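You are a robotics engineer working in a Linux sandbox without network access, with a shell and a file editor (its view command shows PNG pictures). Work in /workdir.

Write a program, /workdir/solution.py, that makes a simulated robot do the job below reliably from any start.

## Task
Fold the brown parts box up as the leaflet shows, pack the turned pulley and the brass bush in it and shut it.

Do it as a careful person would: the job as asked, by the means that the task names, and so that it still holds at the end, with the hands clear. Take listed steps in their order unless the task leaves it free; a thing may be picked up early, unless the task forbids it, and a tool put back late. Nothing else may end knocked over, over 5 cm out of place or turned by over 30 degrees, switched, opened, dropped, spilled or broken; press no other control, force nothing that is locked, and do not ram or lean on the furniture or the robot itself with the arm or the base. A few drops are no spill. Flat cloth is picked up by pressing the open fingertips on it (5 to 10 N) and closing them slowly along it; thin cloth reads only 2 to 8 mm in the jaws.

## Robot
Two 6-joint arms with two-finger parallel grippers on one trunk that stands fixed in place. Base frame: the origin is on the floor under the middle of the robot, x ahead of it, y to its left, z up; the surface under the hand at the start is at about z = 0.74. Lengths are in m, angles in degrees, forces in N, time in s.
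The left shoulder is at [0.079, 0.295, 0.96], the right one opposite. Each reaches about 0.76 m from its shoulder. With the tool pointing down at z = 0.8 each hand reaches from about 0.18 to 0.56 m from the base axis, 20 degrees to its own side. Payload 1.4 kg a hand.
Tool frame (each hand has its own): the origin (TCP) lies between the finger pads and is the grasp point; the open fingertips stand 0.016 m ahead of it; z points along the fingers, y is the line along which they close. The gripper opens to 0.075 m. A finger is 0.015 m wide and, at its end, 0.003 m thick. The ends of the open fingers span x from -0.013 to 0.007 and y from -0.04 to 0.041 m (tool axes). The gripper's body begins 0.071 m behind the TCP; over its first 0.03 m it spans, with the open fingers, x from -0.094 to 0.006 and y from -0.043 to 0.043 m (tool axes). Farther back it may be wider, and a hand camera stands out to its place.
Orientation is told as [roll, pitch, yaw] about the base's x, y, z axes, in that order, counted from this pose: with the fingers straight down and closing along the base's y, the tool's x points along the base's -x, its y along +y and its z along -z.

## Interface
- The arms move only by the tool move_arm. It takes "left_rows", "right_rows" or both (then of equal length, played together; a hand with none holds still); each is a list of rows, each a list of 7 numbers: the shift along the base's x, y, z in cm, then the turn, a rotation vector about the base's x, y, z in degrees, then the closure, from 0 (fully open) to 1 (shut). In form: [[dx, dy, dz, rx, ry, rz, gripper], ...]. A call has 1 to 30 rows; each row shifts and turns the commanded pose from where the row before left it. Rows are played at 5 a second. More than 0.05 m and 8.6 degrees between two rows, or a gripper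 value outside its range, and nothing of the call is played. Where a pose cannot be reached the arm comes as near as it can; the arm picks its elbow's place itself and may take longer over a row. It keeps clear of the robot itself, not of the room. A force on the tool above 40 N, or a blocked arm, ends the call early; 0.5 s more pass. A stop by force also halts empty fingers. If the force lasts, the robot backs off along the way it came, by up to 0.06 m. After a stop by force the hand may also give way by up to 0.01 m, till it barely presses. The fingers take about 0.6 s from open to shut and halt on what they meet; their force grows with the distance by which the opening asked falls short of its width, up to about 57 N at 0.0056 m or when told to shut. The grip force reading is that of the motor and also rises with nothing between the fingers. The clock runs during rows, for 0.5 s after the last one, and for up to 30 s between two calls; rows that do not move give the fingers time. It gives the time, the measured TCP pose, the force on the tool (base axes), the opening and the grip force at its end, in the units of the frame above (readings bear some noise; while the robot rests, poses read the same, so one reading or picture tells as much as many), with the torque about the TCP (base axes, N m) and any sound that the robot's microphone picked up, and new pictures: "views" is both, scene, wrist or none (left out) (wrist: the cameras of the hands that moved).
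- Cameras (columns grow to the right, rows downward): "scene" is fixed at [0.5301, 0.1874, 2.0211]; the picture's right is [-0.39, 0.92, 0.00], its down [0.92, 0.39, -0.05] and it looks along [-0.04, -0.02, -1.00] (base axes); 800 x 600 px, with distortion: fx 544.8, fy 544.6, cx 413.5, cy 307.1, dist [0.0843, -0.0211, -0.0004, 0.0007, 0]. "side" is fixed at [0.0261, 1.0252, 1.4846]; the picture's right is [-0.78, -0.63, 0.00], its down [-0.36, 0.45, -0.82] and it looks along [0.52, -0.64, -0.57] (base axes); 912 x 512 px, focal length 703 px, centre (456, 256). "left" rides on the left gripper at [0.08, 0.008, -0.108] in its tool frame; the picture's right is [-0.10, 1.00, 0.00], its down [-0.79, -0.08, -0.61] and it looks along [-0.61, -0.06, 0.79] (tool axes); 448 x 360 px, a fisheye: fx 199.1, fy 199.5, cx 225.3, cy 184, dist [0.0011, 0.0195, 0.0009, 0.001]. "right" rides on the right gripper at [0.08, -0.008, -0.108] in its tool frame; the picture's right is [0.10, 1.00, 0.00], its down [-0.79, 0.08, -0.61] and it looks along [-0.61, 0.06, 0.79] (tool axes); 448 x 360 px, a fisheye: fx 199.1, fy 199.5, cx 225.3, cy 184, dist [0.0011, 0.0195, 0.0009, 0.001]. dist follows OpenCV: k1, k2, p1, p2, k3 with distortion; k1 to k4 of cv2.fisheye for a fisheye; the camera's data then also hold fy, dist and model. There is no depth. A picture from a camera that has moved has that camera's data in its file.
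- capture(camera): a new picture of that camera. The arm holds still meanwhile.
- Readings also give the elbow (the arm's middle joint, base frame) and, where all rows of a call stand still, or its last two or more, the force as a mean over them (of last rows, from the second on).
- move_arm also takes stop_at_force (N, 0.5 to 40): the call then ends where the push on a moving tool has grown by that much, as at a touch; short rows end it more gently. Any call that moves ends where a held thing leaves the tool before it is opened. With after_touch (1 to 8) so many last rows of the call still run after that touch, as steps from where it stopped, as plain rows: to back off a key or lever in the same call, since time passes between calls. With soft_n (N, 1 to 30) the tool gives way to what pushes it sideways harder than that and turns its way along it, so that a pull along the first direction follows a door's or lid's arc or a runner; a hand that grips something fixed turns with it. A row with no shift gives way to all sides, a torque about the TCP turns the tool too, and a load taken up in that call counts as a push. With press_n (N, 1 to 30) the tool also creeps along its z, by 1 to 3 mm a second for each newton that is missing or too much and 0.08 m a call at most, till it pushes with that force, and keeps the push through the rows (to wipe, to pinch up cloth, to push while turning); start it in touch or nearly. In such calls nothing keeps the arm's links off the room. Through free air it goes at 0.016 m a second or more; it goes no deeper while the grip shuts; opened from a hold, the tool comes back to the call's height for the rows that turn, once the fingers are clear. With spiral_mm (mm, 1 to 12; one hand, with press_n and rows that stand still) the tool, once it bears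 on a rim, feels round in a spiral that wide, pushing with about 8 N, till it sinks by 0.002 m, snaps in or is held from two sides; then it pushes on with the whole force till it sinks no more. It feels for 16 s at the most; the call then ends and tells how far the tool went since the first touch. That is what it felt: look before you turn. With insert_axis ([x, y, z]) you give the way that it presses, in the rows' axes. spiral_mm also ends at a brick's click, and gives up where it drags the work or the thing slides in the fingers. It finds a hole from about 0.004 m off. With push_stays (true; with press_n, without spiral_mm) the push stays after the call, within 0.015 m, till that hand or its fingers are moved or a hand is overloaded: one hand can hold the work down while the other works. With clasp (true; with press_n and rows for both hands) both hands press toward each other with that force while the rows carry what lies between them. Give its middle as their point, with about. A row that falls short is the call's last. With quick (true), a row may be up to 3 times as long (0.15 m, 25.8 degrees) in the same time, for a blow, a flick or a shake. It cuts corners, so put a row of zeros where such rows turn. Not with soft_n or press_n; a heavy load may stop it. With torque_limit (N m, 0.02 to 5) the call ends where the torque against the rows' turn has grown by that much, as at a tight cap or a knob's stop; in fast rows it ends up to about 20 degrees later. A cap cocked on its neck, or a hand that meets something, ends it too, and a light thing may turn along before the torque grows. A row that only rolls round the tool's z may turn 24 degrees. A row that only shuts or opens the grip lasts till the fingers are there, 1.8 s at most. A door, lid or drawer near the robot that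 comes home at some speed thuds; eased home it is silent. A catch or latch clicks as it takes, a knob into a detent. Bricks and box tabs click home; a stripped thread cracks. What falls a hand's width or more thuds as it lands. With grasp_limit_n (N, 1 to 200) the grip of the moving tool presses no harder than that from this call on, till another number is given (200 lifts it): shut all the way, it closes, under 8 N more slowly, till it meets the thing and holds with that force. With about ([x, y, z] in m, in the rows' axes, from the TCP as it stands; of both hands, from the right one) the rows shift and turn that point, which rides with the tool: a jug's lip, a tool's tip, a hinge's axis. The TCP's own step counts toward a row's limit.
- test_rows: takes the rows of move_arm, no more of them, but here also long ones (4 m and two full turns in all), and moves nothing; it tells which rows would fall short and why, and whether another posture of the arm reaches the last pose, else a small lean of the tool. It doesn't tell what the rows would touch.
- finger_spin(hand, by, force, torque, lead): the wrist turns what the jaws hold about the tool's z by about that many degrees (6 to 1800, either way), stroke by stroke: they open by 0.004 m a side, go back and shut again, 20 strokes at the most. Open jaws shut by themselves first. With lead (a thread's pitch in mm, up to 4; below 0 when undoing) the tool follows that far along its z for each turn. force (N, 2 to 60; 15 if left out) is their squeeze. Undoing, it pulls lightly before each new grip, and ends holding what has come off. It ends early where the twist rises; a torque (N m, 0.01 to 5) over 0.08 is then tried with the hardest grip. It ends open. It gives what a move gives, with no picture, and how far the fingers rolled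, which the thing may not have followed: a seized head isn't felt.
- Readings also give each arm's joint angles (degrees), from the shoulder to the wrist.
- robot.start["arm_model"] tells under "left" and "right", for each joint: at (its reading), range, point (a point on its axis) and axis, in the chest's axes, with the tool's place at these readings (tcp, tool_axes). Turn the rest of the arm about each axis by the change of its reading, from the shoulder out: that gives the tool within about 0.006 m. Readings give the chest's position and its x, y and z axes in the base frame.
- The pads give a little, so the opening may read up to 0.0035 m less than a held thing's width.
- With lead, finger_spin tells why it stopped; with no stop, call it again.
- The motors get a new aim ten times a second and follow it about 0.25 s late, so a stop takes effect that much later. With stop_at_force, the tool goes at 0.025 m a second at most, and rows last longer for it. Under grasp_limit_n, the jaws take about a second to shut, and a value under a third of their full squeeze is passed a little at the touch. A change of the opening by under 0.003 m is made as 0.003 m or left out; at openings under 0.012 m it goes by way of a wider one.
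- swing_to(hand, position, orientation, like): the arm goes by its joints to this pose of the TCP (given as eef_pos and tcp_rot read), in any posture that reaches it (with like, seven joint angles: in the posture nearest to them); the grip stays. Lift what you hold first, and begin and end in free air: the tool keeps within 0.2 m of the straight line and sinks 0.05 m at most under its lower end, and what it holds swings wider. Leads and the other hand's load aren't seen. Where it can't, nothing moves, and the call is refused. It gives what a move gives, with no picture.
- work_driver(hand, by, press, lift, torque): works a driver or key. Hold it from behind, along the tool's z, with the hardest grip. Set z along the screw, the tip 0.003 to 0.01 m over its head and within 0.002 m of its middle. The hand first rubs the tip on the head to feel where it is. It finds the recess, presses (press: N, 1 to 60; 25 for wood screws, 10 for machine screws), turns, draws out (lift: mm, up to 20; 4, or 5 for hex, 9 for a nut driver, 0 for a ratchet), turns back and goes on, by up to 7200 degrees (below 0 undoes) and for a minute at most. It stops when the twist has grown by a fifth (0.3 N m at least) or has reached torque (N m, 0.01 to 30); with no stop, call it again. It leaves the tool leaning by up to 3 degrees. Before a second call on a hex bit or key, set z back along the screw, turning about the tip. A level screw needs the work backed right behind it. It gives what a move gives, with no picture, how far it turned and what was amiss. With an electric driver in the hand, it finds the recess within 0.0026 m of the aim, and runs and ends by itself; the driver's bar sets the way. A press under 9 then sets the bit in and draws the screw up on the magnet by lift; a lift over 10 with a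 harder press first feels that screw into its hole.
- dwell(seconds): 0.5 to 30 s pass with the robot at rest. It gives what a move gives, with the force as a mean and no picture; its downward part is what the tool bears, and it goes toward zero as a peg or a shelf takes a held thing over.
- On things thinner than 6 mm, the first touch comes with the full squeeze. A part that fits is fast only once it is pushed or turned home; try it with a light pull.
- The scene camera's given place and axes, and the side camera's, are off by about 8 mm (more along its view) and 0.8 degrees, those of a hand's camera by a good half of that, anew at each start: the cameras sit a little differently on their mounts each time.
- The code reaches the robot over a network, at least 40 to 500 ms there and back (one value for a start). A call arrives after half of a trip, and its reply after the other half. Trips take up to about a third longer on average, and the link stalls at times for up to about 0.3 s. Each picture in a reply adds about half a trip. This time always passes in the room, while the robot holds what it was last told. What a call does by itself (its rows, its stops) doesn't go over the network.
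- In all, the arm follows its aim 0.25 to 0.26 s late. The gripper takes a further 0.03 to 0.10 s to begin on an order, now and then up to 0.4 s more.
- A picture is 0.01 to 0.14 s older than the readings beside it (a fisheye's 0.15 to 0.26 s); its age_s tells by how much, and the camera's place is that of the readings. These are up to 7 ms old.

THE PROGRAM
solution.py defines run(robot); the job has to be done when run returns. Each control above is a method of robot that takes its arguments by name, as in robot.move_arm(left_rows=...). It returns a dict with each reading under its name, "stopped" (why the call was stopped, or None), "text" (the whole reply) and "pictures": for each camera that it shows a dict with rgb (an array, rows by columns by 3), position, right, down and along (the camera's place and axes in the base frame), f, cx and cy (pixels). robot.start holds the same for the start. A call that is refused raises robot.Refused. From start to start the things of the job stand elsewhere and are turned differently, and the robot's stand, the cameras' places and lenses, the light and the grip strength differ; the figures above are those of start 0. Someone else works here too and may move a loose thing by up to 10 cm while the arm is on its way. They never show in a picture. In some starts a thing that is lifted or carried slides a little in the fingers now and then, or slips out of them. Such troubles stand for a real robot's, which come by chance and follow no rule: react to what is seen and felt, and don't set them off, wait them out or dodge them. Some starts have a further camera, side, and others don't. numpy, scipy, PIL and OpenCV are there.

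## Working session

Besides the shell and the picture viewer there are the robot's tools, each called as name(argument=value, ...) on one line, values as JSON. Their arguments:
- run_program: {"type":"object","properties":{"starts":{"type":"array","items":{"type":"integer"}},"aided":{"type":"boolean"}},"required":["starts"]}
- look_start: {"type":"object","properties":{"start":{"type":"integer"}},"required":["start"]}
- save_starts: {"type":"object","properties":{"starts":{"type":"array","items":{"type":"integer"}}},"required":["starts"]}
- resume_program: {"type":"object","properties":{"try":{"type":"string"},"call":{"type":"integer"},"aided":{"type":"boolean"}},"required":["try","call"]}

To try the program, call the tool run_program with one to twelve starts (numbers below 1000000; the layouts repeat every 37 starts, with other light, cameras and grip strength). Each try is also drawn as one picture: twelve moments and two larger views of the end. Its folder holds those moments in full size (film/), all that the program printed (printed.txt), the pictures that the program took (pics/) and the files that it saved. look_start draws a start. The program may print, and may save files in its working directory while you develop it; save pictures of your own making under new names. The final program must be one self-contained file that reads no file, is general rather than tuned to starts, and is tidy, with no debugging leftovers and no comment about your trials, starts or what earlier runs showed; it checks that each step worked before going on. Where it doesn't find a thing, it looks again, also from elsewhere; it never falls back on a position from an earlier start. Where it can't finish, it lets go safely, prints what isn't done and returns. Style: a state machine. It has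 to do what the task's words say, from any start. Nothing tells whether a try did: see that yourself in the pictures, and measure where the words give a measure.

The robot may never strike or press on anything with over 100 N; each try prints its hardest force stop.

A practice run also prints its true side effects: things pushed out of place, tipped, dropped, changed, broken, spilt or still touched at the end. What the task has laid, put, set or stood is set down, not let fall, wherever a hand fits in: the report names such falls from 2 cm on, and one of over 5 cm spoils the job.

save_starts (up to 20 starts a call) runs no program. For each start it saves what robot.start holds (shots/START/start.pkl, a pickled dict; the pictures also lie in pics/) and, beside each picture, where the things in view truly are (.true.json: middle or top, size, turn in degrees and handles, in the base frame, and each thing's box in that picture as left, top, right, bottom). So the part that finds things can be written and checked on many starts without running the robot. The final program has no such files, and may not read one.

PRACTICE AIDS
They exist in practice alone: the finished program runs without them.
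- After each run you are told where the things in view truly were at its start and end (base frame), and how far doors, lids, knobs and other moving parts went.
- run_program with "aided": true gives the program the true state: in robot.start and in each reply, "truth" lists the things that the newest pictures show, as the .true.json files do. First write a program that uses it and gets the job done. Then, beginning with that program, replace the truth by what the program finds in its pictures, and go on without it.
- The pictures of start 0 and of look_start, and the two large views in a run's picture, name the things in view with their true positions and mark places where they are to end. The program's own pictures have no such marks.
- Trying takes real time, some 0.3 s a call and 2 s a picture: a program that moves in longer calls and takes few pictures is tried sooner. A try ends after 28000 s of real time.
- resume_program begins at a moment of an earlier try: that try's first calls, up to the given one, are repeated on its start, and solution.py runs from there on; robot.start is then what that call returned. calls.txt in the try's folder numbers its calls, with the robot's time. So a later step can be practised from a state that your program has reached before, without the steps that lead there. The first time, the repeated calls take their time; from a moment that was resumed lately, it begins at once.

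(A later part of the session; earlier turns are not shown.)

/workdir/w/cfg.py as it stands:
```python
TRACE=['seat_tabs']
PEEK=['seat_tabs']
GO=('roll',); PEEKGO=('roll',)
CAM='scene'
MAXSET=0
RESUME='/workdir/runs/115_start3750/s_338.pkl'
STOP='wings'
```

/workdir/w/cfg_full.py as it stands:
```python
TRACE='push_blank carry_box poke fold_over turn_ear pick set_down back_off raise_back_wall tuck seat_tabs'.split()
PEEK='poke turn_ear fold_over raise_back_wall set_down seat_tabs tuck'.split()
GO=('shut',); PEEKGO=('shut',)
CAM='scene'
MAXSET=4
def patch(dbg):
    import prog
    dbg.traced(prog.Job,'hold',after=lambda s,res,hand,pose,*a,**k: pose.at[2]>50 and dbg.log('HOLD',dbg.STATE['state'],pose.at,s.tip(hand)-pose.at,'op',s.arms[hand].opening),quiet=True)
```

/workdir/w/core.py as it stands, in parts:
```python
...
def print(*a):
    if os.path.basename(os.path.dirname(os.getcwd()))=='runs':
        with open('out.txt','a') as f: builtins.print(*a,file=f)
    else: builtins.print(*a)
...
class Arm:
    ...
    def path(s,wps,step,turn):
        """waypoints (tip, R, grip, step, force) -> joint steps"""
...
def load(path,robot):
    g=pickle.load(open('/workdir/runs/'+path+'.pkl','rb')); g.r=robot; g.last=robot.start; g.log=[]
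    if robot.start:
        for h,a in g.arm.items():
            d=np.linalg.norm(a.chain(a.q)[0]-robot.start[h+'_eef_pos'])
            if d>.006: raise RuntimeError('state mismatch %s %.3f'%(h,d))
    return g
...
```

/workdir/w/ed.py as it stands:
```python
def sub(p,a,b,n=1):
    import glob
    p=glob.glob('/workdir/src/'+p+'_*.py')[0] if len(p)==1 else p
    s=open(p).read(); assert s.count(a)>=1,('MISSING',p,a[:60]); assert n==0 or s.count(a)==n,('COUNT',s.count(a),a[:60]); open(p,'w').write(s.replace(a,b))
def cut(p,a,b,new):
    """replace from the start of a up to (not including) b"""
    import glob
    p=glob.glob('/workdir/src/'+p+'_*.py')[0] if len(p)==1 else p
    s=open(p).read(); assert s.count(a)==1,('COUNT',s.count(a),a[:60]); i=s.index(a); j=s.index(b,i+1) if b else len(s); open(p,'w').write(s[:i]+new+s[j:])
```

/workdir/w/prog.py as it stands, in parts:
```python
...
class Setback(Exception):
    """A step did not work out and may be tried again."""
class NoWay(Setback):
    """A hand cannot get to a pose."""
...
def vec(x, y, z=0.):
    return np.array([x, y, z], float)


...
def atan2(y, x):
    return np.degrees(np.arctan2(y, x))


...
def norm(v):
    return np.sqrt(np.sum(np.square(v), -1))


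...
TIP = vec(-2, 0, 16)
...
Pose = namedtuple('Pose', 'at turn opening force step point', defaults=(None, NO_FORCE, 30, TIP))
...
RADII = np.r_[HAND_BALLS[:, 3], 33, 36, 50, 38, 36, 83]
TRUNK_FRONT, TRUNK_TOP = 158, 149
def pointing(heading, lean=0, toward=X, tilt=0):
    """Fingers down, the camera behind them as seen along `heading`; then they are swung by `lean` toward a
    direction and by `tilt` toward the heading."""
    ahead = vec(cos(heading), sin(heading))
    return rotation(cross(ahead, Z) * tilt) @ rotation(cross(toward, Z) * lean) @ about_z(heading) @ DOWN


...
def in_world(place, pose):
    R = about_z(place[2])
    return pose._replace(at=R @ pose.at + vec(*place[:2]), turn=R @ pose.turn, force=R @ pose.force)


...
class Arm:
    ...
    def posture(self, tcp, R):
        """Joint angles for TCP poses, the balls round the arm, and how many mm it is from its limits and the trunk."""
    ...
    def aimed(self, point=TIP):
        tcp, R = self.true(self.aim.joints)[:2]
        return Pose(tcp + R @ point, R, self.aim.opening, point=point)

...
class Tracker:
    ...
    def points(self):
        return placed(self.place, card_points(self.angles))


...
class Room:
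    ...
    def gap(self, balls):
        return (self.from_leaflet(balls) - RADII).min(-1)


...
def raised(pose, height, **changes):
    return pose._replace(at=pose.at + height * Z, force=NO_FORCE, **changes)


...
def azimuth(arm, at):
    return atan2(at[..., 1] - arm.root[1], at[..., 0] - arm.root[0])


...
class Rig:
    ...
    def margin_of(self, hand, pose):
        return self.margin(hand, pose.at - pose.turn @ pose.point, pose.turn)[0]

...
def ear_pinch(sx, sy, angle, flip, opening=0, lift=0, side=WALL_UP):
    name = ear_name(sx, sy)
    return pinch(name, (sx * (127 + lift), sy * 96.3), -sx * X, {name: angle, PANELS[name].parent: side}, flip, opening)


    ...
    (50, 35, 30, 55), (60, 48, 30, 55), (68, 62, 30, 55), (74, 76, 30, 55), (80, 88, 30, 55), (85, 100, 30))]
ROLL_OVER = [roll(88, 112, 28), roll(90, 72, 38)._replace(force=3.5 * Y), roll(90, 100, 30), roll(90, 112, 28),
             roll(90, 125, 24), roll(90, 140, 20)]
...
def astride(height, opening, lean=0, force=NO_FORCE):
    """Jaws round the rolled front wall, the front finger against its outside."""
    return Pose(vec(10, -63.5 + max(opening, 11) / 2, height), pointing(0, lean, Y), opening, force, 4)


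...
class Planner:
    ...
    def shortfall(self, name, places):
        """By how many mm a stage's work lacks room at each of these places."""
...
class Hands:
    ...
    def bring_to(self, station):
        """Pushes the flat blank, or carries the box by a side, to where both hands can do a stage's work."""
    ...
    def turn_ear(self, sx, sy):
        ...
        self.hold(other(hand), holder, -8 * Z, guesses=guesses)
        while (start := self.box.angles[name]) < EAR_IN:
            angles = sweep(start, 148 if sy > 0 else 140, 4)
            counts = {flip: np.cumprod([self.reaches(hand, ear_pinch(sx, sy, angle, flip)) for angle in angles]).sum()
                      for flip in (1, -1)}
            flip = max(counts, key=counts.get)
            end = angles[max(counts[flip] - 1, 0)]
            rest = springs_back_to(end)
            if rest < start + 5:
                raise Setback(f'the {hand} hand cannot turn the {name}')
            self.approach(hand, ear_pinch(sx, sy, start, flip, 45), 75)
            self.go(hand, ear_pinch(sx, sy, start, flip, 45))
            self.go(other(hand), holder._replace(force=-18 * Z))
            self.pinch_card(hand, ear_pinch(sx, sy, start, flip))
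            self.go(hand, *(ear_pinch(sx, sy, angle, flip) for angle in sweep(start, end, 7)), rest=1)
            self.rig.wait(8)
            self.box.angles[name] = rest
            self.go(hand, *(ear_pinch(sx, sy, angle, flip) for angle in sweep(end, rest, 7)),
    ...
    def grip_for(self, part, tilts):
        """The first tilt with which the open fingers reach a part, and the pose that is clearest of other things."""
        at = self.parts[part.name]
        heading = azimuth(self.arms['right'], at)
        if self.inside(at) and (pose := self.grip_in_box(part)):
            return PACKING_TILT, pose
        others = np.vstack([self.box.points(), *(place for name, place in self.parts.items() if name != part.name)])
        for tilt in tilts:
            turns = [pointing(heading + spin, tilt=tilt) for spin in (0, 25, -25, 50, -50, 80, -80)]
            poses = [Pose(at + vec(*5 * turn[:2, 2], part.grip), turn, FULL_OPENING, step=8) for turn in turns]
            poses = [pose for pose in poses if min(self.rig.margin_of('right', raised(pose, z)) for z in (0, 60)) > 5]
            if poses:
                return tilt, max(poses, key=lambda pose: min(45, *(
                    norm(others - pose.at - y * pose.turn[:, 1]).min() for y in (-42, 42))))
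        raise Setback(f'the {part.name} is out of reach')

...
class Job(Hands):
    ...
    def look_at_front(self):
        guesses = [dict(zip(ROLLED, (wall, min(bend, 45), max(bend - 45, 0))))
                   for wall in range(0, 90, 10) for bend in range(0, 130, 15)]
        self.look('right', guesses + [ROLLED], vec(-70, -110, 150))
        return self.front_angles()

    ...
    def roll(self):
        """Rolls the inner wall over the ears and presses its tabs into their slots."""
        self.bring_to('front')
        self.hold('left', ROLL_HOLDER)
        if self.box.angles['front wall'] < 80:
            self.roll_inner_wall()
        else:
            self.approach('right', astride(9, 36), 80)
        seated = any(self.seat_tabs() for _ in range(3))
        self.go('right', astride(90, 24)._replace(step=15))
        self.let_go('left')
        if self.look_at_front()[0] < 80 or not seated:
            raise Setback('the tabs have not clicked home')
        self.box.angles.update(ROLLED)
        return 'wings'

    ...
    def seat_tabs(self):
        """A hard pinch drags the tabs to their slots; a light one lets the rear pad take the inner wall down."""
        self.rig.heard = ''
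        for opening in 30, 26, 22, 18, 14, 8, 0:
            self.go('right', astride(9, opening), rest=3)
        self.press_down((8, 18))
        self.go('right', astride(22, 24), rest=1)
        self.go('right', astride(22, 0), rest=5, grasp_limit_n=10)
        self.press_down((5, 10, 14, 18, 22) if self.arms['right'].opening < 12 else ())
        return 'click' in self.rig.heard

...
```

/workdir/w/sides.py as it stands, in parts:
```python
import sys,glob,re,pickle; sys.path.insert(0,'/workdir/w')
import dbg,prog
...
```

```bash
cd /workdir; cat > /tmp/p.py <<'E'
import sys; sys.path.insert(0,'/workdir/w')
from ed import *
sub('f',"force=3.5 * Y","force=3 * Y")
sub('j',"""            self.go('right', astride(9, opening), rest=3)
""","""            self.go('right', astride(9, opening), rest=3)
        if self.arms['right'].opening < 4:
            raise Setback('the jaws have missed the rolled wall')
""")
sub('j','''into their slots."""
        self.bring_to('front')
''','''into their slots."""
        if self.tries['roll'] > 1 and self.look_at_front()[0] < 35:
            return 'front_wall'
        self.bring_to('front')
''')
E
python3 /tmp/p.py; sed -n 1578p runs/115_start3766/prog_used.txt; sed -n '/===== flap/,/===== back_wall/p' runs/115_start3766/out.txt | cut -c1-190; echo; sed -n '/turn_ear -1 1/,/===== front_wall/p' runs/115_start3769/out.txt | cut -c1-170;  sed -n '/===== clear/,/===== place/p' runs/115_start3769/out.txt | cut -c1-150
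```

```text
            self.go(hand, fold.beyond(9, 7, fold.lean, step=10), fold.beyond(7, 0, fold.lean, -3 * Z), rest=1)
 434 1039.9 ===== flap
 434 1039.9 carry_box [355.0 -165.0 10.0]
 437 1050.4  locate v80 r OK  m75 c0.01 s0.00 [252.4 -45.3 -98.4] mv [-1.3 -2.6 0.4] err [13.4 3.7 1.0]
 444 1068.2  locate v81 r OK  m155 c0.00 s0.00 [355.4 -165.5 9.8] mv [0.4 -0.5 -0.2] err [16.4 5.5 1.2]
 444 1068.2 fold_over left flap
 447 1072.5   locate v82 r OK  m116 c0.00 s0.00 [353.2 -164.6 9.3] mv [-2.2 1.0 -0.6] err [14.2 6.4 0.6]
 451 1082.1  locate v83 l OK  m72 c0.01 s0.00 [356.7 -165.2 9.9] mv [3.5 -0.6 0.6] err [16.7 5.8 1.2]
 451 1082.1  poke left flap 33 14
 462 1103.2   TRUE poke [340.0 -171.0 8.7]  fl8
 463 1105.2   STOPPED stopped in row 6 (left hand): the force on the tool passed its limit at 40 N (the readings are from after the stop); the commanded pose is now the measured one
 463 1105.2 SETBACK stopped in row 6 (left hand): the force on the tool passed its limit at 40 N (the readings are from after the stop); the commanded pose is now the measured one @ enter:17
 464 1105.2 TRUE setback   
 464 1105.2 back_off
 472 1121.9 ===== flap
 472 1121.9 fold_over left flap
 475 1127.1   locate v84 r OK  m70 c0.01 s0.00 [353.0 -160.5 7.7] mv [-3.7 4.7 -2.1] err [13.0 10.5 -0.9]
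 479 1136.5  locate v85 l OK  m70 c0.00 s0.03 [358.4 -166.6 10.2] mv [5.5 -6.1 2.4] err [18.4 4.4 1.5]
 479 1136.5  poke left flap 33 14
 489 1156.5   TRUE poke   fl17
 498 1187.0  locate v86 l OK  m164 c0.01 s0.00 [355.9 -165.7 9.7] mv [-2.5 0.9 -0.4] err [15.9 5.3 1.1] | fl53 | T fl55
 499 1187.0  TRUE fold_over   fl55
 499 1187.0 ===== back_wall

 313  666.0 turn_ear -1 1
 316  670.4   locate v73 r OK  m199 c0.01 s0.00 [367.2 -1.7 -90.3] mv [-0.5 0.3 0.0] err [0.2 3.3 0.1] | lbe-12 | T lbe-12
 318  675.5 SETBACK the left hand cannot reach [463.  98. 112.] @ enter:1762 ears:1862 turn_ear:1612 approach:1463 fly:1407 fly:941 joints_for:361
 319  675.5 TRUE setback [367.0 -5.0 -90.4]  
 319  675.5 back_off
 326  686.6 ===== ears
 326  686.6 turn_ear -1 1
 329  692.2   locate v74 r OK  m193 c0.01 s0.00 [367.0 -1.4 -90.3] mv [-0.3 0.3 0.0] err [-0.0 3.6 0.1] | lbe-12 | T lbe-12
 331  697.1 SETBACK the left hand cannot reach [463.  99. 112.] @ enter:1762 ears:1862 turn_ear:1612 approach:1463 fly:1407 fly:941 joints_for:361
 332  697.1 TRUE setback   
 332  697.1 back_off
 339  708.2 ===== ears
 339  708.2 carry_box [385.0 -40.0 -80.0]
 342  711.9  locate v75 r OK  m137 c0.00 s0.00 [367.9 -4.1 -90.7] mv [1.0 -2.7 -0.4] err [0.9 0.9 -0.3]
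 349  723.0  locate v76 r OK  m151 c0.00 s0.00 [386.1 -36.7 -80.2] mv [1.1 3.3 -0.2] err [-0.9 1.3 -0.1]
 349  723.0 turn_ear -1 1
 352  727.7   locate v77 r OK  m194 c0.01 s0.00 [388.3 -36.7 -80.0] mv [2.2 0.0 0.1] err [1.3 1.3 0.0] | lbe-12 | T lbe-12
 356  736.0  locate v78 l OK  m109 c0.01 s0.00 [387.2 -35.3 -80.2] mv [-1.1 1.4 -0.2] err [0.2 2.7 -0.2]
 369  768.3  locate v79 r OK  m198 c0.01 s0.00 [387.4 -35.1 -79.9] mv [0.2 0.1 0.4] err [0.4 2.9 0.2] | lbe86 | T lbe88
 370  768.3  TRUE turn_ear [387.0 -38.0 -80.1]  ls88 lbe88 wt1
 372  775.0 ===== front_wall
  29   68.8 ===== clear
  29   68.8 spot v15 pulley none 0.11 [598.5 -212.3] err [332.5 -97.3]
  29   68.8 spot v16 pulley none 0.24 [564.0 12.4] err [298.0 127.4]
  29   68.8 spot v17 pulley OK 0.69 [265.9 -112.3] err [-0.1 2.7]
  29   68.8 spot v18 bush none 0.00 [399.7 -120.2] err [155.7 99.8]
  29   68.8 spot v19 bush none 0.00 [399.7 -120.2] err [155.7 99.8]
  29   68.8 spot v20 bush none 0.27 [245.0 -213.6] err [1.0 6.4]
  29   68.8 spot v21 bush none 0.00 [399.7 -120.2] err [155.7 99.8]
  29   68.8 spot v22 bush OK 0.55 [244.7 -217.2] err [0.7 2.8]
  29   68.8 pick pulley (15,5,25,-10,35,-20,-28,42,48)
  32   81.7  spot v23 pulley OK 0.68 [265.2 -113.0] err [-0.8 2.0]
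  34   84.8  spot v24 pulley none 0.22 [175.1 -99.1] err [-11.9 -14.1]
  37   88.9  spot v25 pulley OK 0.62 [187.1 -82.7] err [0.1 2.3]
  39   91.6  spot v26 pulley OK 0.81 [186.9 -81.1] err [-0.1 3.9]
  40   92.5  TEXT right hand out of reach, approached as far as the arm can: row 1 (row 1: the arm would meet the robot's body; short by 0.008 m and 0
  41   93.3 SETBACK the right arm fell short @ enter:1762 clear:1836 put_aside:1718 pick:1692 come_down:1480 move:902 play:884
  42   93.3 TRUE setback [348.0 81.0 -153.7]   p[187.0 -85.0 8.0] b[244.0 -220.0 9.0]
  42   93.3 back_off
  49  103.8 ===== clear
  49  103.8 pick pulley (15,5,25,-10,35,-20,-28,42,48)
  52  109.2  spot v27 pulley OK 0.65 [186.9 -81.7] err [-0.1 3.3]
  54  113.4  spot v28 pulley OK 0.79 [187.0 -81.4] err [0.0 3.6]
  55  114.3  TEXT right hand out of reach, approached as far as the arm can: row 1 (row 1: the arm would meet the robot's body; short by 0.008 m and 0
  56  115.1 SETBACK the right arm fell short @ enter:1762 clear:1836 put_aside:1718 pick:1692 come_down:1480 move:902 play:884
  57  115.1 TRUE setback    p[187.0 -85.0 8.0] b[244.0 -220.0 9.0]
  57  115.1 back_off
  64  125.3 ===== clear
  64  125.3 pick pulley (15,5,25,-10,35,-20,-28,42,48)
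  67  130.6  spot v29 pulley OK 0.65 [186.7 -81.6] err [-0.3 3.4]
  69  134.8  spot v30 pulley OK 0.76 [186.8 -81.2] err [-0.2 3.8]
  73  141.6 set_down pulley [185.9 -82.4 4.0] [320.0 -430.0 4.0] 30
  80  151.3  TRUE set_down    p[321.0 -432.0 8.0] b[244.0 -220.0 9.0]
  80  151.3 pick bush (15,5,25,-10,35,-20,-28,42,48)
  83  155.4  spot v31 bush OK 0.46 [244.1 -217.2] err [0.1 2.8]
  85  158.6  spot v32 bush OK 0.63 [243.5 -218.4] err [-0.5 1.6]
  88  165.6  STOPPED stopped in row 5 (right hand): the held thing left the tool; the commanded pose is now the measured one
  90  168.1 set_down bush [249.4 -214.0 8.5] [400.0 -420.0 8.5] 30
  97  177.7  TRUE set_down    p[321.0 -432.0 8.0] b[396.0 -418.0 9.0]
  97  177.7 ===== place
```

```bash
cd /workdir; ./build; cat > /tmp/p.py <<'E'
import sys,pickle; sys.path.insert(0,'/workdir/w')
import dbg,prog
from prog import *
job=pickle.load(open('runs/115_start3769/s_316.pkl','rb'))[0]
a=job.arms['left']; np.set_printoptions(precision=0,suppress=True,linewidth=200)
print(job.planner.places['left back ear'],job.planner.shortfall('left back ear',np.array([job.box.place,job.planner.places['left back ear']])),a.low,a.high)
for flip in 1,-1:
  print(flip,[round(job.rig.margin_of('left',in_world(job.box.place,ear_pinch(-1,1,an,flip)))) for an in range(-12,150,16)])
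  for z in 0,45,60,75:
    p=raised(in_world(job.box.place,ear_pinch(-1,1,-12,flip,45)),z); j,b,m=a.posture(p.at-p.turn@p.point,p.turn); print('  ',z,j,round(m),round(job.room.gap(b)))
job=pickle.load(open('runs/115_start3769/s_49.pkl','rb'))[0]
at=vec(186.9,-81.4); heading=azimuth(job.arms['right'],at)
for tilt in (15,5,25,-10,35,-20,-28):
  for spin in (0,25,-25,50,-50,80,-80):
    turn=pointing(heading+spin,tilt=tilt); p=Pose(at+vec(*5*turn[:2,2],4),turn)
    m=[round(job.rig.margin_of('right',raised(p,z))) for z in (0,20,40,50,60)]
    if min(m)>0: print(tilt,spin,m)
E
python3 /tmp/p.py
```

```text
[365.   0. -90.] [7. 0.] [-148.  -88.    2.  -88.    2. -118.] [173. 118. 175.  88. 178. 118.]
1 [-63, -112, -160, -175, -127, -79, -30, 18, 56, 71, 85]
   0 [  29.   41.   92.   46.   86. -137.] -63 43
   45 [  29.   37.   89.   54.   86. -137.] -63 44
   60 [  29.   36.   87.   57.   86. -137.] -63 47
   75 [  29.   35.   85.   60.   86. -137.] -63 47
-1 [-5, 15, 34, 34, 39, 48, 63, 81, 95, 77, 27]
   0 [22. 56. 65. 58. 86. 36.] 49 5
   45 [22. 53. 60. 66. 86. 36.] 40 15
   60 [22. 52. 58. 69. 86. 36.] 36 15
   75 [22. 52. 55. 72. 86. 36.] 32 15
-20 -50 [1, 18, 18, 18, 18]
-20 -80 [1, 13, 13, 13, 13]
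-28 -25 [2, 2, 2, 2, 2]
-28 -50 [7, 18, 18, 18, 18]
-28 -80 [7, 18, 18, 18, 18]
```

```bash
cd /workdir; cat > /tmp/p.py <<'E'
import sys,pickle; sys.path.insert(0,'/workdir/w')
import dbg,prog
from prog import *
np.set_printoptions(precision=0,suppress=True,linewidth=200)
for n in 26,28,30:
    v=pickle.load(open('runs/115_start3769/v%03d.pkl'%n,'rb')); a=v['arm']; p=a.aimed(); R=p.turn
    hd=atan2(-R[1,0],-R[0,0]); print(n,p.at,'heading',round(hd),'tilt',round(float(np.degrees(np.arcsin(norm(R[:2,2]))))),a.joints)
    for dz in 0,-12,-25,-40,-56:
        j,b,m=a.posture(p.at+dz*Z-R@TIP,R)
        trunk = np.hypot(np.maximum(b[..., 0] - TRUNK_FRONT, 0), np.maximum(b[..., 2] - TRUNK_TOP, 0))-RADII
        k=np.argsort(trunk)[:3]; print('   ',dz,round(m),j,[(int(i),round(trunk[i]),b[i].round().tolist()) for i in k])
E
python3 /tmp/p.py; grep -h "out of reach" runs/1[01]*/out.txt | cut -c1-200 | sed -E 's/ +/ /g' | tail -20
```

```text
26 [185. -83.  64.] heading 10 tilt 28 [ 45.  37. 106.  62.  75.  30.]
    0 18 [ 45.  36. 107.  61.  76.  30.] [(0, 24, [188.0, -82.0, 71.0]), (3, 40, [202.0, -11.0, 128.0]), (4, 63, [225.0, -145.0, 128.0])]
    -12 18 [ 45.  38. 107.  59.  76.  30.] [(0, 24, [188.0, -82.0, 59.0]), (3, 40, [202.0, -11.0, 116.0]), (10, 60, [161.0, -87.0, 216.0])]
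    -25 18 [ 45.  40. 108.  56.  76.  30.] [(0, 24, [188.0, -82.0, 46.0]), (3, 40, [202.0, -11.0, 103.0]), (10, 47, [161.0, -87.0, 203.0])]
    -40 18 [ 45.  42. 108.  54.  76.  30.] [(0, 24, [188.0, -82.0, 31.0]), (10, 32, [161.0, -87.0, 188.0]), (3, 40, [202.0, -11.0, 88.0])]
    -56 11 [ 45.  45. 108.  51.  76.  30.] [(10, 17, [161.0, -87.0, 172.0]), (0, 24, [188.0, -82.0, 15.0]), (3, 40, [202.0, -11.0, 72.0])]
28 [185. -82.  64.] heading 10 tilt 28 [ 45.  37. 107.  61.  75.  30.]
    0 18 [ 45.  36. 106.  61.  76.  30.] [(0, 24, [188.0, -81.0, 71.0]), (3, 40, [202.0, -10.0, 128.0]), (4, 63, [225.0, -144.0, 128.0])]
    -12 18 [ 45.  38. 107.  59.  76.  30.] [(0, 24, [188.0, -81.0, 59.0]), (3, 40, [202.0, -10.0, 116.0]), (10, 60, [161.0, -86.0, 216.0])]
    -25 18 [ 45.  40. 107.  57.  76.  30.] [(0, 24, [188.0, -81.0, 46.0]), (3, 40, [202.0, -10.0, 103.0]), (10, 47, [161.0, -86.0, 203.0])]
    -40 18 [ 45.  42. 108.  54.  76.  30.] [(0, 24, [188.0, -81.0, 31.0]), (10, 32, [161.0, -86.0, 188.0]), (3, 40, [202.0, -10.0, 88.0])]
    -56 11 [ 45.  45. 108.  51.  76.  30.] [(10, 17, [161.0, -86.0, 172.0]), (0, 24, [188.0, -81.0, 15.0]), (3, 40, [202.0, -10.0, 72.0])]
30 [184. -82.  64.] heading 10 tilt 28 [ 45.  37. 107.  61.  75.  30.]
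    0 18 [ 45.  36. 106.  61.  76.  30.] [(0, 24, [188.0, -81.0, 71.0]), (3, 40, [202.0, -10.0, 128.0]), (4, 63, [225.0, -144.0, 128.0])]
    -12 18 [ 45.  38. 107.  59.  76.  30.] [(0, 24, [188.0, -81.0, 59.0]), (3, 40, [202.0, -10.0, 116.0]), (10, 60, [161.0, -86.0, 216.0])]
    -25 18 [ 45.  40. 107.  57.  76.  30.] [(0, 24, [188.0, -81.0, 46.0]), (3, 40, [202.0, -10.0, 103.0]), (10, 47, [161.0, -86.0, 203.0])]
    -40 18 [ 45.  42. 108.  54.  76.  30.] [(0, 24, [188.0, -81.0, 31.0]), (10, 32, [161.0, -86.0, 188.0]), (3, 40, [202.0, -10.0, 88.0])]
    -56 11 [ 45.  45. 108.  51.  76.  30.] [(10, 17, [161.0, -86.0, 172.0]), (0, 24, [188.0, -81.0, 15.0]), (3, 40, [202.0, -10.0, 72.0])]
 604 1459.3 TEXT right hand out of reach, approached as far as the arm can: row 3 (row 3: the arm would meet the robot's body; short by 0.005 m and 0.0 degrees)
 40 92.5 TEXT right hand out of reach, approached as far as the arm can: row 1 (row 1: the arm would meet the robot's body; short by 0.008 m and 0.0 degrees)
 55 114.3 TEXT right hand out of reach, approached as far as the arm can: row 1 (row 1: the arm would meet the robot's body; short by 0.008 m and 0.0 degrees)
```

```bash
cd /workdir; cat > /tmp/p.py <<'E'
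import sys; sys.path.insert(0,'/workdir/w')
from ed import *
sub('h',"""            if rest < start + 5:
                raise Setback(f'the {hand} hand cannot turn the {name}')""","""            if rest < max(start, 0) + 5:
                raise NoWay(f'the {hand} hand cannot turn the {name}')""")
sub('h',"""        others = np.vstack([self.box.points(), *(place for name, place in self.parts.items() if name != part.name)])
""","""        others = np.vstack([self.box.points(), *(place for name, place in self.parts.items() if name != part.name)])
        at = at + X * np.clip(TRUNK_FRONT + 35 - at[0], 0, 6)
""")
E
python3 /tmp/p.py; cp w/cfg_full.py w/cfg.py; ./build; awk 'length>120' w/prog.py; python3 w/dry2.py 3 13 29
```

```text
3 [392.  66. -69.] 2 1 t790  roll the jaws have missed the rolled wall @1765 roll:1922 <genexpr>:1922 seat_tabs:1951
13 LOW r body turn_ear:1618 ears:1865 -3; r body turn_ear:1621 ears:1865 -3;
13 [301.  71. -72.] 2 1 t793  roll the jaws have missed the rolled wall @1765 roll:1922 <genexpr>:1922 seat_tabs:1951
29 LEAFLET 8 [360. -80.   0.] carries 2
29 LOW l leaflet turn_ear:1616 ears:1865 -12; l body turn_ear:1618 ears:1865 -3; l body turn_ear:1621 ears:1865 -3;
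29 [ 380.  -40. -109.] 2 2 t809  roll the jaws have missed the rolled wall @1765 roll:1922 <genexpr>:1922 seat_tabs:1951
```

run_program(starts=[3787,3778,3781,3782,3788,3791,3793,3794,3796,3798,3805,3808], aided=true)

```text
start 3787: the program ran to its end; ended at 1419 s after 624 calls; force stops 0; side effects: none; picture: runs/119_start3787/film.png
truly, at the start (base frame, m): brown parts box middle [0.301, 0.071, 0.741], turned -72.0 degrees; turned pulley middle [0.217, -0.124, 0.748], turned -10.0 degrees; brown parts box inside top [0.302, 0.072, 0.743], turned -72.0 degrees; brass bush middle [0.335, -0.186, 0.749], turned -178.0 degrees; brown parts box back wall middle [0.387, 0.1, 0.741], turned to -0.0 degrees (shut 90.0, open 0.0); brown parts box left side middle [0.263, 0.186, 0.741], turned to -0.0 degrees (shut 90.0, open 0.0); brown parts box left back ear middle [0.346, 0.213, 0.741], turned to 0.0 degrees (shut 90.0, open 0.0); brown parts box front wall middle [0.214, 0.043, 0.741], turned to -0.0 degrees (shut 90.0, open 0.0); brown parts box right side middle [0.338, -0.043, 0.741], turned to -0.0 degrees (shut 90.0, open 0.0); brown parts box lid middle [0.468, 0.127, 0.741], turned to -0.0 degrees (shut 90.0, open 0.0); brown parts box left front ear middle [0.18, 0.159, 0.741], turned to -0.0 degrees (shut 90.0, open 0.0); brown parts box wall top middle [0.184, 0.033, 0.741], turned to -0.0 degrees (shut 90.0, open 0.0); brown parts box right back ear middle [0.422, -0.016, 0.741], turned to 0.0 degrees (shut 90.0, open 0.0); brown parts box left lid wing middle [0.437, 0.23, 0.741], turned to 0.0 degrees (shut 90.0, open 0.0); brown parts box right front ear middle [0.255, -0.07, 0.741], turned to -0.0 degrees (shut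 90.0, open 0.0); brown parts box inner wall middle [0.153, 0.023, 0.741], turned to -0.0 degrees (shut 90.0, open 0.0)
truly, at the end (base frame, m): brown parts box middle [0.351, -0.067, 0.741], turned -1.0 degrees; turned pulley middle [0.315, -0.068, 0.751], turned -58.0 degrees; brown parts box inside top [0.351, -0.065, 0.743], turned -1.0 degrees; brass bush middle [0.376, -0.067, 0.752], turned 161.0 degrees; brown parts box left front ear middle [0.288, -0.124, 0.771], turned to 89.6 degrees (shut 90.0, open 0.0); brown parts box wall top middle [0.35, -0.125, 0.8], turned to 84.3 degrees (shut 90.0, open 0.0); brown parts box front wall middle [0.35, -0.128, 0.771], turned to 89.5 degrees (shut 90.0, open 0.0); brown parts box inner wall middle [0.35, -0.121, 0.772], turned to 95.0 degrees (shut 90.0, open 0.0); brown parts box lid flap middle [0.35, -0.117, 0.776], turned to 88.3 degrees (shut 90.0, open 0.0); brown parts box right front ear middle [0.412, -0.126, 0.77], turned to 89.6 degrees (shut 90.0, open 0.0); brown parts box left side middle [0.259, -0.065, 0.771], turned to 89.4 degrees (shut 90.0, open 0.0); brown parts box left lid wing middle [0.268, -0.061, 0.78], turned to 99.8 degrees (shut 90.0, open 0.0); brown parts box left back ear middle [0.29, -0.007, 0.771], turned to 89.5 degrees (shut 90.0, open 0.0); brown parts box lid middle [0.351, -0.059, 0.8], turned to 91.5 degrees (shut 90.0, open 0.0); brown parts box back wall middle [0.352, -0.004, 0.771], turned to 87.8 degrees (shut 90.0, open 0.0); brown parts box right back ear middle [0.414, -0.009, 0.77], turned to 89.5 degrees (shut 90.0, open 0.0)
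truly, parts that move: brown parts box back wall turns from 90 (shut) to 0 (open) degrees: -0 at the start, -1 to 90.4 on the way, 87.8 at the end; brown parts box left side turns from 90 (shut) to 0 (open) degrees: -0 at the start, -0 to 147.7 on the way, 89.4 at the end; brown parts box left back ear turns from 90 (shut) to 0 (open) degrees: 0 at the start, -30.8 to 148 on the way, 89.5 at the end; brown parts box front wall turns from 90 (shut) to 0 (open) degrees: -0 at the start, -0.7 to 90.5 on the way, 89.5 at the end; brown parts box right side turns from 90 (shut) to 0 (open) degrees: -0 at the start, -0 to 147.8 on the way, 90.4 at the end; brown parts box lid turns from 90 (shut) to 0 (open) degrees: -0 at the start, -0.1 to 91.5 on the way, 91.5 at the end; brown parts box left front ear turns from 90 (shut) to 0 (open) degrees: -0 at the start, -30.8 to 139.7 on the way, 89.6 at the end; brown parts box wall top turns from 90 (shut) to 0 (open) degrees: -0 at the start, -0 to 97.3 on the way, 84.3 at the end
The box is folded, packed and shut.

start 3778: the program ran to its end; ended at 1331 s after 633 calls; force stops 1, the hardest at 40 N; side effects: none; picture: runs/119_start3778/film.png
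truly, at the start (base frame, m): brown parts box middle [0.409, 0.167, 0.741], turned -130.0 degrees; turned pulley middle [0.367, -0.119, 0.748], turned -57.0 degrees; brown parts box inside top [0.41, 0.166, 0.743], turned -130.0 degrees; brass bush middle [0.269, -0.033, 0.749], turned -6.0 degrees; brown parts box right back ear middle [0.399, 0.018, 0.741], turned to 0.0 degrees (shut 90.0, open 0.0); brown parts box right lid wing middle [0.478, -0.03, 0.741], turned to 0.0 degrees (shut 90.0, open 0.0); brown parts box right side middle [0.332, 0.074, 0.741], turned to -0.0 degrees (shut 90.0, open 0.0); brown parts box right front ear middle [0.265, 0.13, 0.741], turned to -0.0 degrees (shut 90.0, open 0.0); brown parts box inner wall middle [0.29, 0.266, 0.741], turned to -0.0 degrees (shut 90.0, open 0.0); brown parts box left front ear middle [0.419, 0.316, 0.741], turned to -0.0 degrees (shut 90.0, open 0.0); brown parts box back wall middle [0.479, 0.109, 0.741], turned to -0.0 degrees (shut 90.0, open 0.0); brown parts box wall top middle [0.314, 0.246, 0.741], turned to -0.0 degrees (shut 90.0, open 0.0); brown parts box lid middle [0.545, 0.054, 0.741], turned to -0.0 degrees (shut 90.0, open 0.0); brown parts box front wall middle [0.339, 0.225, 0.741], turned to -0.0 degrees (shut 90.0, open 0.0); brown parts box lid flap middle [0.607, 0.003, 0.741], turned to -0.0 degrees (shut 90.0, open 0.0); brown parts box left side middle [0.486, 0.26, 0.741], turned to -0.0 degrees (shut 90.0, open 0.0)
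truly, at the end (base frame, m): brown parts box middle [0.369, -0.063, 0.741], turned 0.0 degrees; turned pulley middle [0.329, -0.059, 0.751], turned -89.0 degrees; brown parts box inside top [0.369, -0.061, 0.743], turned 0.0 degrees; brass bush middle [0.393, -0.059, 0.752], turned -59.0 degrees; brown parts box left front ear middle [0.306, -0.121, 0.771], turned to 89.6 degrees (shut 90.0, open 0.0); brown parts box wall top middle [0.369, -0.121, 0.8], turned to 81.0 degrees (shut 90.0, open 0.0); brown parts box front wall middle [0.369, -0.125, 0.771], turned to 89.6 degrees (shut 90.0, open 0.0); brown parts box inner wall middle [0.369, -0.118, 0.772], turned to 98.2 degrees (shut 90.0, open 0.0); brown parts box lid flap middle [0.369, -0.113, 0.776], turned to 88.0 degrees (shut 90.0, open 0.0); brown parts box right front ear middle [0.431, -0.121, 0.771], turned to 89.6 degrees (shut 90.0, open 0.0); brown parts box left side middle [0.277, -0.063, 0.771], turned to 89.4 degrees (shut 90.0, open 0.0); brown parts box left lid wing middle [0.285, -0.059, 0.779], turned to 98.9 degrees (shut 90.0, open 0.0); brown parts box lid middle [0.369, -0.056, 0.8], turned to 91.8 degrees (shut 90.0, open 0.0); brown parts box left back ear middle [0.306, -0.004, 0.771], turned to 89.5 degrees (shut 90.0, open 0.0); brown parts box back wall middle [0.369, 0.0, 0.771], turned to 87.8 degrees (shut 90.0, open 0.0); brown parts box right back ear middle [0.431, -0.004, 0.771], turned to 89.5 degrees (shut 90.0, open 0.0)
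truly, parts that move: brown parts box right back ear turns from 90 (shut) to 0 (open) degrees: 0 at the start, -27.9 to 147.2 on the way, 89.5 at the end; brown parts box right lid wing turns from 90 (shut) to 0 (open) degrees: 0 at the start, 0 to 168.7 on the way, 99.6 at the end; brown parts box right side turns from 90 (shut) to 0 (open) degrees: -0 at the start, -0 to 147 on the way, 89.9 at the end; brown parts box right front ear turns from 90 (shut) to 0 (open) degrees: -0 at the start, -27.9 to 139.8 on the way, 89.6 at the end; brown parts box inner wall turns from 90 (shut) to 0 (open) degrees: -0 at the start, -0 to 110.3 on the way, 98.2 at the end; brown parts box left front ear turns from 90 (shut) to 0 (open) degrees: -0 at the start, -28.6 to 140.1 on the way, 89.6 at the end; brown parts box back wall turns from 90 (shut) to 0 (open) degrees: -0 at the start, -0.9 to 90.4 on the way, 87.8 at the end; brown parts box wall top turns from 90 (shut) to 0 (open) degrees: -0 at the start, -0 to 97.5 on the way, 81 at the end
clear: stopped in row 2 (right hand): the force on the tool passed its limit at 40 N (the readings are from after the stop); the commanded pose is now the measured one
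The box is folded, packed and shut.

start 3781: the program ran to its end; ended at 1350 s after 598 calls; force stops 0; side effects: none; picture: runs/119_start3781/film.png
truly, at the start (base frame, m): brown parts box middle [0.441, 0.125, 0.741], turned -125.0 degrees; turned pulley middle [0.348, -0.205, 0.748], turned -179.0 degrees; brown parts box inside top [0.442, 0.124, 0.743], turned -125.0 degrees; brass bush middle [0.485, -0.154, 0.749], turned -35.0 degrees; brown parts box right front ear middle [0.3, 0.077, 0.741], turned to -0.0 degrees (shut 90.0, open 0.0); brown parts box right side middle [0.371, 0.026, 0.741], turned to -0.0 degrees (shut 90.0, open 0.0); brown parts box front wall middle [0.367, 0.177, 0.741], turned to -0.0 degrees (shut 90.0, open 0.0); brown parts box wall top middle [0.341, 0.196, 0.741], turned to -0.0 degrees (shut 90.0, open 0.0); brown parts box inner wall middle [0.315, 0.215, 0.741], turned to -0.0 degrees (shut 90.0, open 0.0); brown parts box right back ear middle [0.443, -0.024, 0.741], turned to 0.0 degrees (shut 90.0, open 0.0); brown parts box back wall middle [0.515, 0.072, 0.741], turned to -0.0 degrees (shut 90.0, open 0.0); brown parts box left front ear middle [0.439, 0.274, 0.741], turned to -0.0 degrees (shut 90.0, open 0.0); brown parts box left side middle [0.511, 0.223, 0.741], turned to -0.0 degrees (shut 90.0, open 0.0); brown parts box right lid wing middle [0.525, -0.067, 0.741], turned to 0.0 degrees (shut 90.0, open 0.0); brown parts box lid middle [0.585, 0.023, 0.741], turned to -0.0 degrees (shut 90.0, open 0.0); brown parts box left back ear middle [0.582, 0.173, 0.741], turned to 0.0 degrees (shut 90.0, open 0.0)
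truly, at the end (base frame, m): brown parts box middle [0.352, -0.06, 0.741], turned 0.0 degrees; turned pulley middle [0.311, -0.058, 0.751], turned 164.0 degrees; brown parts box inside top [0.352, -0.058, 0.743], turned 0.0 degrees; brown parts box left front ear middle [0.29, -0.119, 0.771], turned to 89.6 degrees (shut 90.0, open 0.0); brown parts box wall top middle [0.352, -0.118, 0.8], turned to 80.4 degrees (shut 90.0, open 0.0); brown parts box front wall middle [0.352, -0.122, 0.771], turned to 89.6 degrees (shut 90.0, open 0.0); brown parts box inner wall middle [0.352, -0.114, 0.772], turned to 98.8 degrees (shut 90.0, open 0.0); brown parts box lid flap middle [0.352, -0.11, 0.776], turned to 88.0 degrees (shut 90.0, open 0.0); brown parts box right front ear middle [0.414, -0.118, 0.771], turned to 89.6 degrees (shut 90.0, open 0.0); brown parts box left side middle [0.26, -0.06, 0.771], turned to 89.3 degrees (shut 90.0, open 0.0); brown parts box left lid wing middle [0.268, -0.056, 0.779], turned to 99.4 degrees (shut 90.0, open 0.0); brown parts box lid middle [0.352, -0.053, 0.8], turned to 91.8 degrees (shut 90.0, open 0.0); brown parts box left back ear middle [0.289, -0.002, 0.771], turned to 89.5 degrees (shut 90.0, open 0.0); brown parts box back wall middle [0.351, 0.003, 0.771], turned to 87.8 degrees (shut 90.0, open 0.0); brown parts box right back ear middle [0.414, -0.001, 0.771], turned to 89.5 degrees (shut 90.0, open 0.0); brown parts box right lid wing middle [0.435, -0.055, 0.779], turned to 99.0 degrees (shut 90.0, open 0.0)
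truly, parts that move: brown parts box right front ear turns from 90 (shut) to 0 (open) degrees: -0 at the start, -32 to 139.7 on the way, 89.6 at the end; brown parts box right side turns from 90 (shut) to 0 (open) degrees: -0 at the start, -0 to 148 on the way, 89.8 at the end; brown parts box front wall turns from 90 (shut) to 0 (open) degrees: -0 at the start, -1.2 to 90.5 on the way, 89.6 at the end; brown parts box wall top turns from 90 (shut) to 0 (open) degrees: -0 at the start, -0 to 97.3 on the way, 80.4 at the end; brown parts box inner wall turns from 90 (shut) to 0 (open) degrees: -0 at the start, -0 to 110.3 on the way, 98.8 at the end; brown parts box right back ear turns from 90 (shut) to 0 (open) degrees: 0 at the start, -31.9 to 147.9 on the way, 89.5 at the end; brown parts box back wall turns from 90 (shut) to 0 (open) degrees: -0 at the start, -1.6 to 90.4 on the way, 87.8 at the end; brown parts box left front ear turns from 90 (shut) to 0 (open) degrees: -0 at the start, -29.2 to 140 on the way, 89.6 at the end
The box is folded, packed and shut.

start 3782: the program ran to its end; ended at 1303 s after 596 calls; force stops 0; side effects: none; picture: runs/119_start3782/film.png
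truly, at the start (base frame, m): brown parts box middle [0.451, 0.142, 0.741], turned -121.0 degrees; turned pulley middle [0.265, -0.18, 0.748], turned -165.0 degrees; brown parts box inside top [0.453, 0.141, 0.743], turned -121.0 degrees; brass bush middle [0.368, -0.083, 0.749], turned -101.0 degrees; brown parts box inner wall middle [0.319, 0.222, 0.741], turned to -0.0 degrees (shut 90.0, open 0.0); brown parts box wall top middle [0.346, 0.206, 0.741], turned to -0.0 degrees (shut 90.0, open 0.0); brown parts box right front ear middle [0.314, 0.084, 0.741], turned to -0.0 degrees (shut 90.0, open 0.0); brown parts box front wall middle [0.374, 0.189, 0.741], turned to -0.0 degrees (shut 90.0, open 0.0); brown parts box right side middle [0.388, 0.039, 0.741], turned to -0.0 degrees (shut 90.0, open 0.0); brown parts box left front ear middle [0.439, 0.29, 0.741], turned to -0.0 degrees (shut 90.0, open 0.0); brown parts box right back ear middle [0.463, -0.007, 0.741], turned to 0.0 degrees (shut 90.0, open 0.0); brown parts box left side middle [0.514, 0.245, 0.741], turned to -0.0 degrees (shut 90.0, open 0.0); brown parts box back wall middle [0.529, 0.094, 0.741], turned to -0.0 degrees (shut 90.0, open 0.0); brown parts box left back ear middle [0.589, 0.199, 0.741], turned to 0.0 degrees (shut 90.0, open 0.0); brown parts box right lid wing middle [0.548, -0.044, 0.741], turned to 0.0 degrees (shut 90.0, open 0.0); brown parts box lid middle [0.602, 0.05, 0.741], turned to -0.0 degrees (shut 90.0, open 0.0)
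truly, at the end (base frame, m): brown parts box middle [0.352, -0.068, 0.741], turned -1.0 degrees; turned pulley middle [0.315, -0.064, 0.751], turned 138.0 degrees; brown parts box inside top [0.352, -0.066, 0.743], turned -1.0 degrees; brass bush middle [0.376, -0.069, 0.752], turned -136.0 degrees; brown parts box left front ear middle [0.288, -0.125, 0.771], turned to 89.6 degrees (shut 90.0, open 0.0); brown parts box wall top middle [0.351, -0.127, 0.8], turned to 81.6 degrees (shut 90.0, open 0.0); brown parts box front wall middle [0.351, -0.13, 0.771], turned to 89.6 degrees (shut 90.0, open 0.0); brown parts box inner wall middle [0.351, -0.123, 0.772], turned to 97.6 degrees (shut 90.0, open 0.0); brown parts box lid flap middle [0.351, -0.118, 0.777], turned to 88.5 degrees (shut 90.0, open 0.0); brown parts box right front ear middle [0.413, -0.128, 0.77], turned to 89.6 degrees (shut 90.0, open 0.0); brown parts box left lid wing middle [0.269, -0.062, 0.78], turned to 99.8 degrees (shut 90.0, open 0.0); brown parts box left side middle [0.26, -0.066, 0.771], turned to 89.6 degrees (shut 90.0, open 0.0); brown parts box lid middle [0.352, -0.061, 0.8], turned to 91.3 degrees (shut 90.0, open 0.0); brown parts box left back ear middle [0.291, -0.008, 0.771], turned to 89.5 degrees (shut 90.0, open 0.0); brown parts box back wall middle [0.353, -0.005, 0.771], turned to 87.8 degrees (shut 90.0, open 0.0); brown parts box right back ear middle [0.415, -0.011, 0.77], turned to 89.5 degrees (shut 90.0, open 0.0)
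truly, parts that move: brown parts box inner wall turns from 90 (shut) to 0 (open) degrees: -0 at the start, -0 to 108.9 on the way, 97.6 at the end; brown parts box wall top turns from 90 (shut) to 0 (open) degrees: -0 at the start, -0 to 97.4 on the way, 81.6 at the end; brown parts box right front ear turns from 90 (shut) to 0 (open) degrees: -0 at the start, -32 to 139.9 on the way, 89.6 at the end; brown parts box front wall turns from 90 (shut) to 0 (open) degrees: -0 at the start, -0.2 to 90.4 on the way, 89.6 at the end; brown parts box right side turns from 90 (shut) to 0 (open) degrees: -0 at the start, -0 to 148 on the way, 90.2 at the end; brown parts box left front ear turns from 90 (shut) to 0 (open) degrees: -0 at the start, -31 to 139.8 on the way, 89.6 at the end; brown parts box right back ear turns from 90 (shut) to 0 (open) degrees: 0 at the start, -32 to 147.4 on the way, 89.5 at the end; brown parts box left side turns from 90 (shut) to 0 (open) degrees: -0 at the start, -0 to 147.7 on the way, 89.6 at the end
The box is folded, packed and shut.

start 3788: the program ran to its end; ended at 1394 s after 633 calls; force stops 0; side effects: none; picture: runs/119_start3788/film.png
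truly, at the start (base frame, m): brown parts box middle [0.275, 0.247, 0.741], turned -31.0 degrees; turned pulley middle [0.331, -0.037, 0.748], turned -54.0 degrees; brown parts box inside top [0.276, 0.248, 0.743], turned -31.0 degrees; brass bush middle [0.403, 0.058, 0.749], turned -99.0 degrees; brown parts box lid middle [0.365, 0.399, 0.741], turned to -0.0 degrees (shut 90.0, open 0.0); brown parts box back wall middle [0.321, 0.325, 0.741], turned to -0.0 degrees (shut 90.0, open 0.0); brown parts box left lid wing middle [0.274, 0.456, 0.741], turned to 0.0 degrees (shut 90.0, open 0.0); brown parts box left back ear middle [0.216, 0.384, 0.741], turned to 0.0 degrees (shut 90.0, open 0.0); brown parts box lid flap middle [0.406, 0.468, 0.741], turned to -0.0 degrees (shut 90.0, open 0.0); brown parts box right lid wing middle [0.459, 0.346, 0.741], turned to 0.0 degrees (shut 90.0, open 0.0); brown parts box right back ear middle [0.424, 0.261, 0.741], turned to 0.0 degrees (shut 90.0, open 0.0); brown parts box left side middle [0.171, 0.308, 0.741], turned to -0.0 degrees (shut 90.0, open 0.0); brown parts box right side middle [0.379, 0.185, 0.741], turned to -0.0 degrees (shut 90.0, open 0.0); brown parts box front wall middle [0.229, 0.169, 0.741], turned to -0.0 degrees (shut 90.0, open 0.0); brown parts box left front ear middle [0.127, 0.233, 0.741], turned to -0.0 degrees (shut 90.0, open 0.0); brown parts box wall top middle [0.213, 0.141, 0.741], turned to -0.0 degrees (shut 90.0, open 0.0)
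truly, at the end (base frame, m): brown parts box middle [0.362, -0.068, 0.741], turned 0.0 degrees; turned pulley middle [0.326, -0.071, 0.751], turned -102.0 degrees; brown parts box inside top [0.362, -0.066, 0.743], turned 0.0 degrees; brass bush middle [0.387, -0.071, 0.752], turned 135.0 degrees; brown parts box left front ear middle [0.299, -0.127, 0.771], turned to 89.6 degrees (shut 90.0, open 0.0); brown parts box wall top middle [0.362, -0.127, 0.8], turned to 80.6 degrees (shut 90.0, open 0.0); brown parts box front wall middle [0.362, -0.13, 0.771], turned to 89.6 degrees (shut 90.0, open 0.0); brown parts box inner wall middle [0.362, -0.123, 0.772], turned to 98.6 degrees (shut 90.0, open 0.0); brown parts box lid flap middle [0.362, -0.118, 0.776], turned to 88.3 degrees (shut 90.0, open 0.0); brown parts box left side middle [0.27, -0.068, 0.771], turned to 89.3 degrees (shut 90.0, open 0.0); brown parts box left lid wing middle [0.279, -0.064, 0.78], turned to 100.9 degrees (shut 90.0, open 0.0); brown parts box right front ear middle [0.424, -0.127, 0.771], turned to 89.6 degrees (shut 90.0, open 0.0); brown parts box lid middle [0.362, -0.061, 0.8], turned to 91.5 degrees (shut 90.0, open 0.0); brown parts box left back ear middle [0.299, -0.01, 0.771], turned to 89.5 degrees (shut 90.0, open 0.0); brown parts box back wall middle [0.362, -0.005, 0.771], turned to 87.8 degrees (shut 90.0, open 0.0); brown parts box right back ear middle [0.424, -0.01, 0.771], turned to 89.5 degrees (shut 90.0, open 0.0)
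truly, parts that move: brown parts box lid turns from 90 (shut) to 0 (open) degrees: -0 at the start, -0.1 to 91.5 on the way, 91.5 at the end; brown parts box back wall turns from 90 (shut) to 0 (open) degrees: -0 at the start, -1.7 to 90.4 on the way, 87.8 at the end; brown parts box left lid wing turns from 90 (shut) to 0 (open) degrees: 0 at the start, 0 to 171.3 on the way, 100.9 at the end; brown parts box left back ear turns from 90 (shut) to 0 (open) degrees: 0 at the start, -29.6 to 148.1 on the way, 89.5 at the end; brown parts box lid flap turns from 90 (shut) to 0 (open) degrees: -0 at the start, -0 to 105 on the way, 88.3 at the end; brown parts box right lid wing turns from 90 (shut) to 0 (open) degrees: 0 at the start, 0 to 167.5 on the way, 98.8 at the end; brown parts box right back ear turns from 90 (shut) to 0 (open) degrees: 0 at the start, -29.9 to 147.3 on the way, 89.5 at the end; brown parts box left side turns from 90 (shut) to 0 (open) degrees: -0 at the start, -0 to 147.4 on the way, 89.3 at the end
The box is folded, packed and shut.

start 3791: the program ran to its end; ended at 1271 s after 594 calls; force stops 0; side effects: none; picture: runs/119_start3791/film.png
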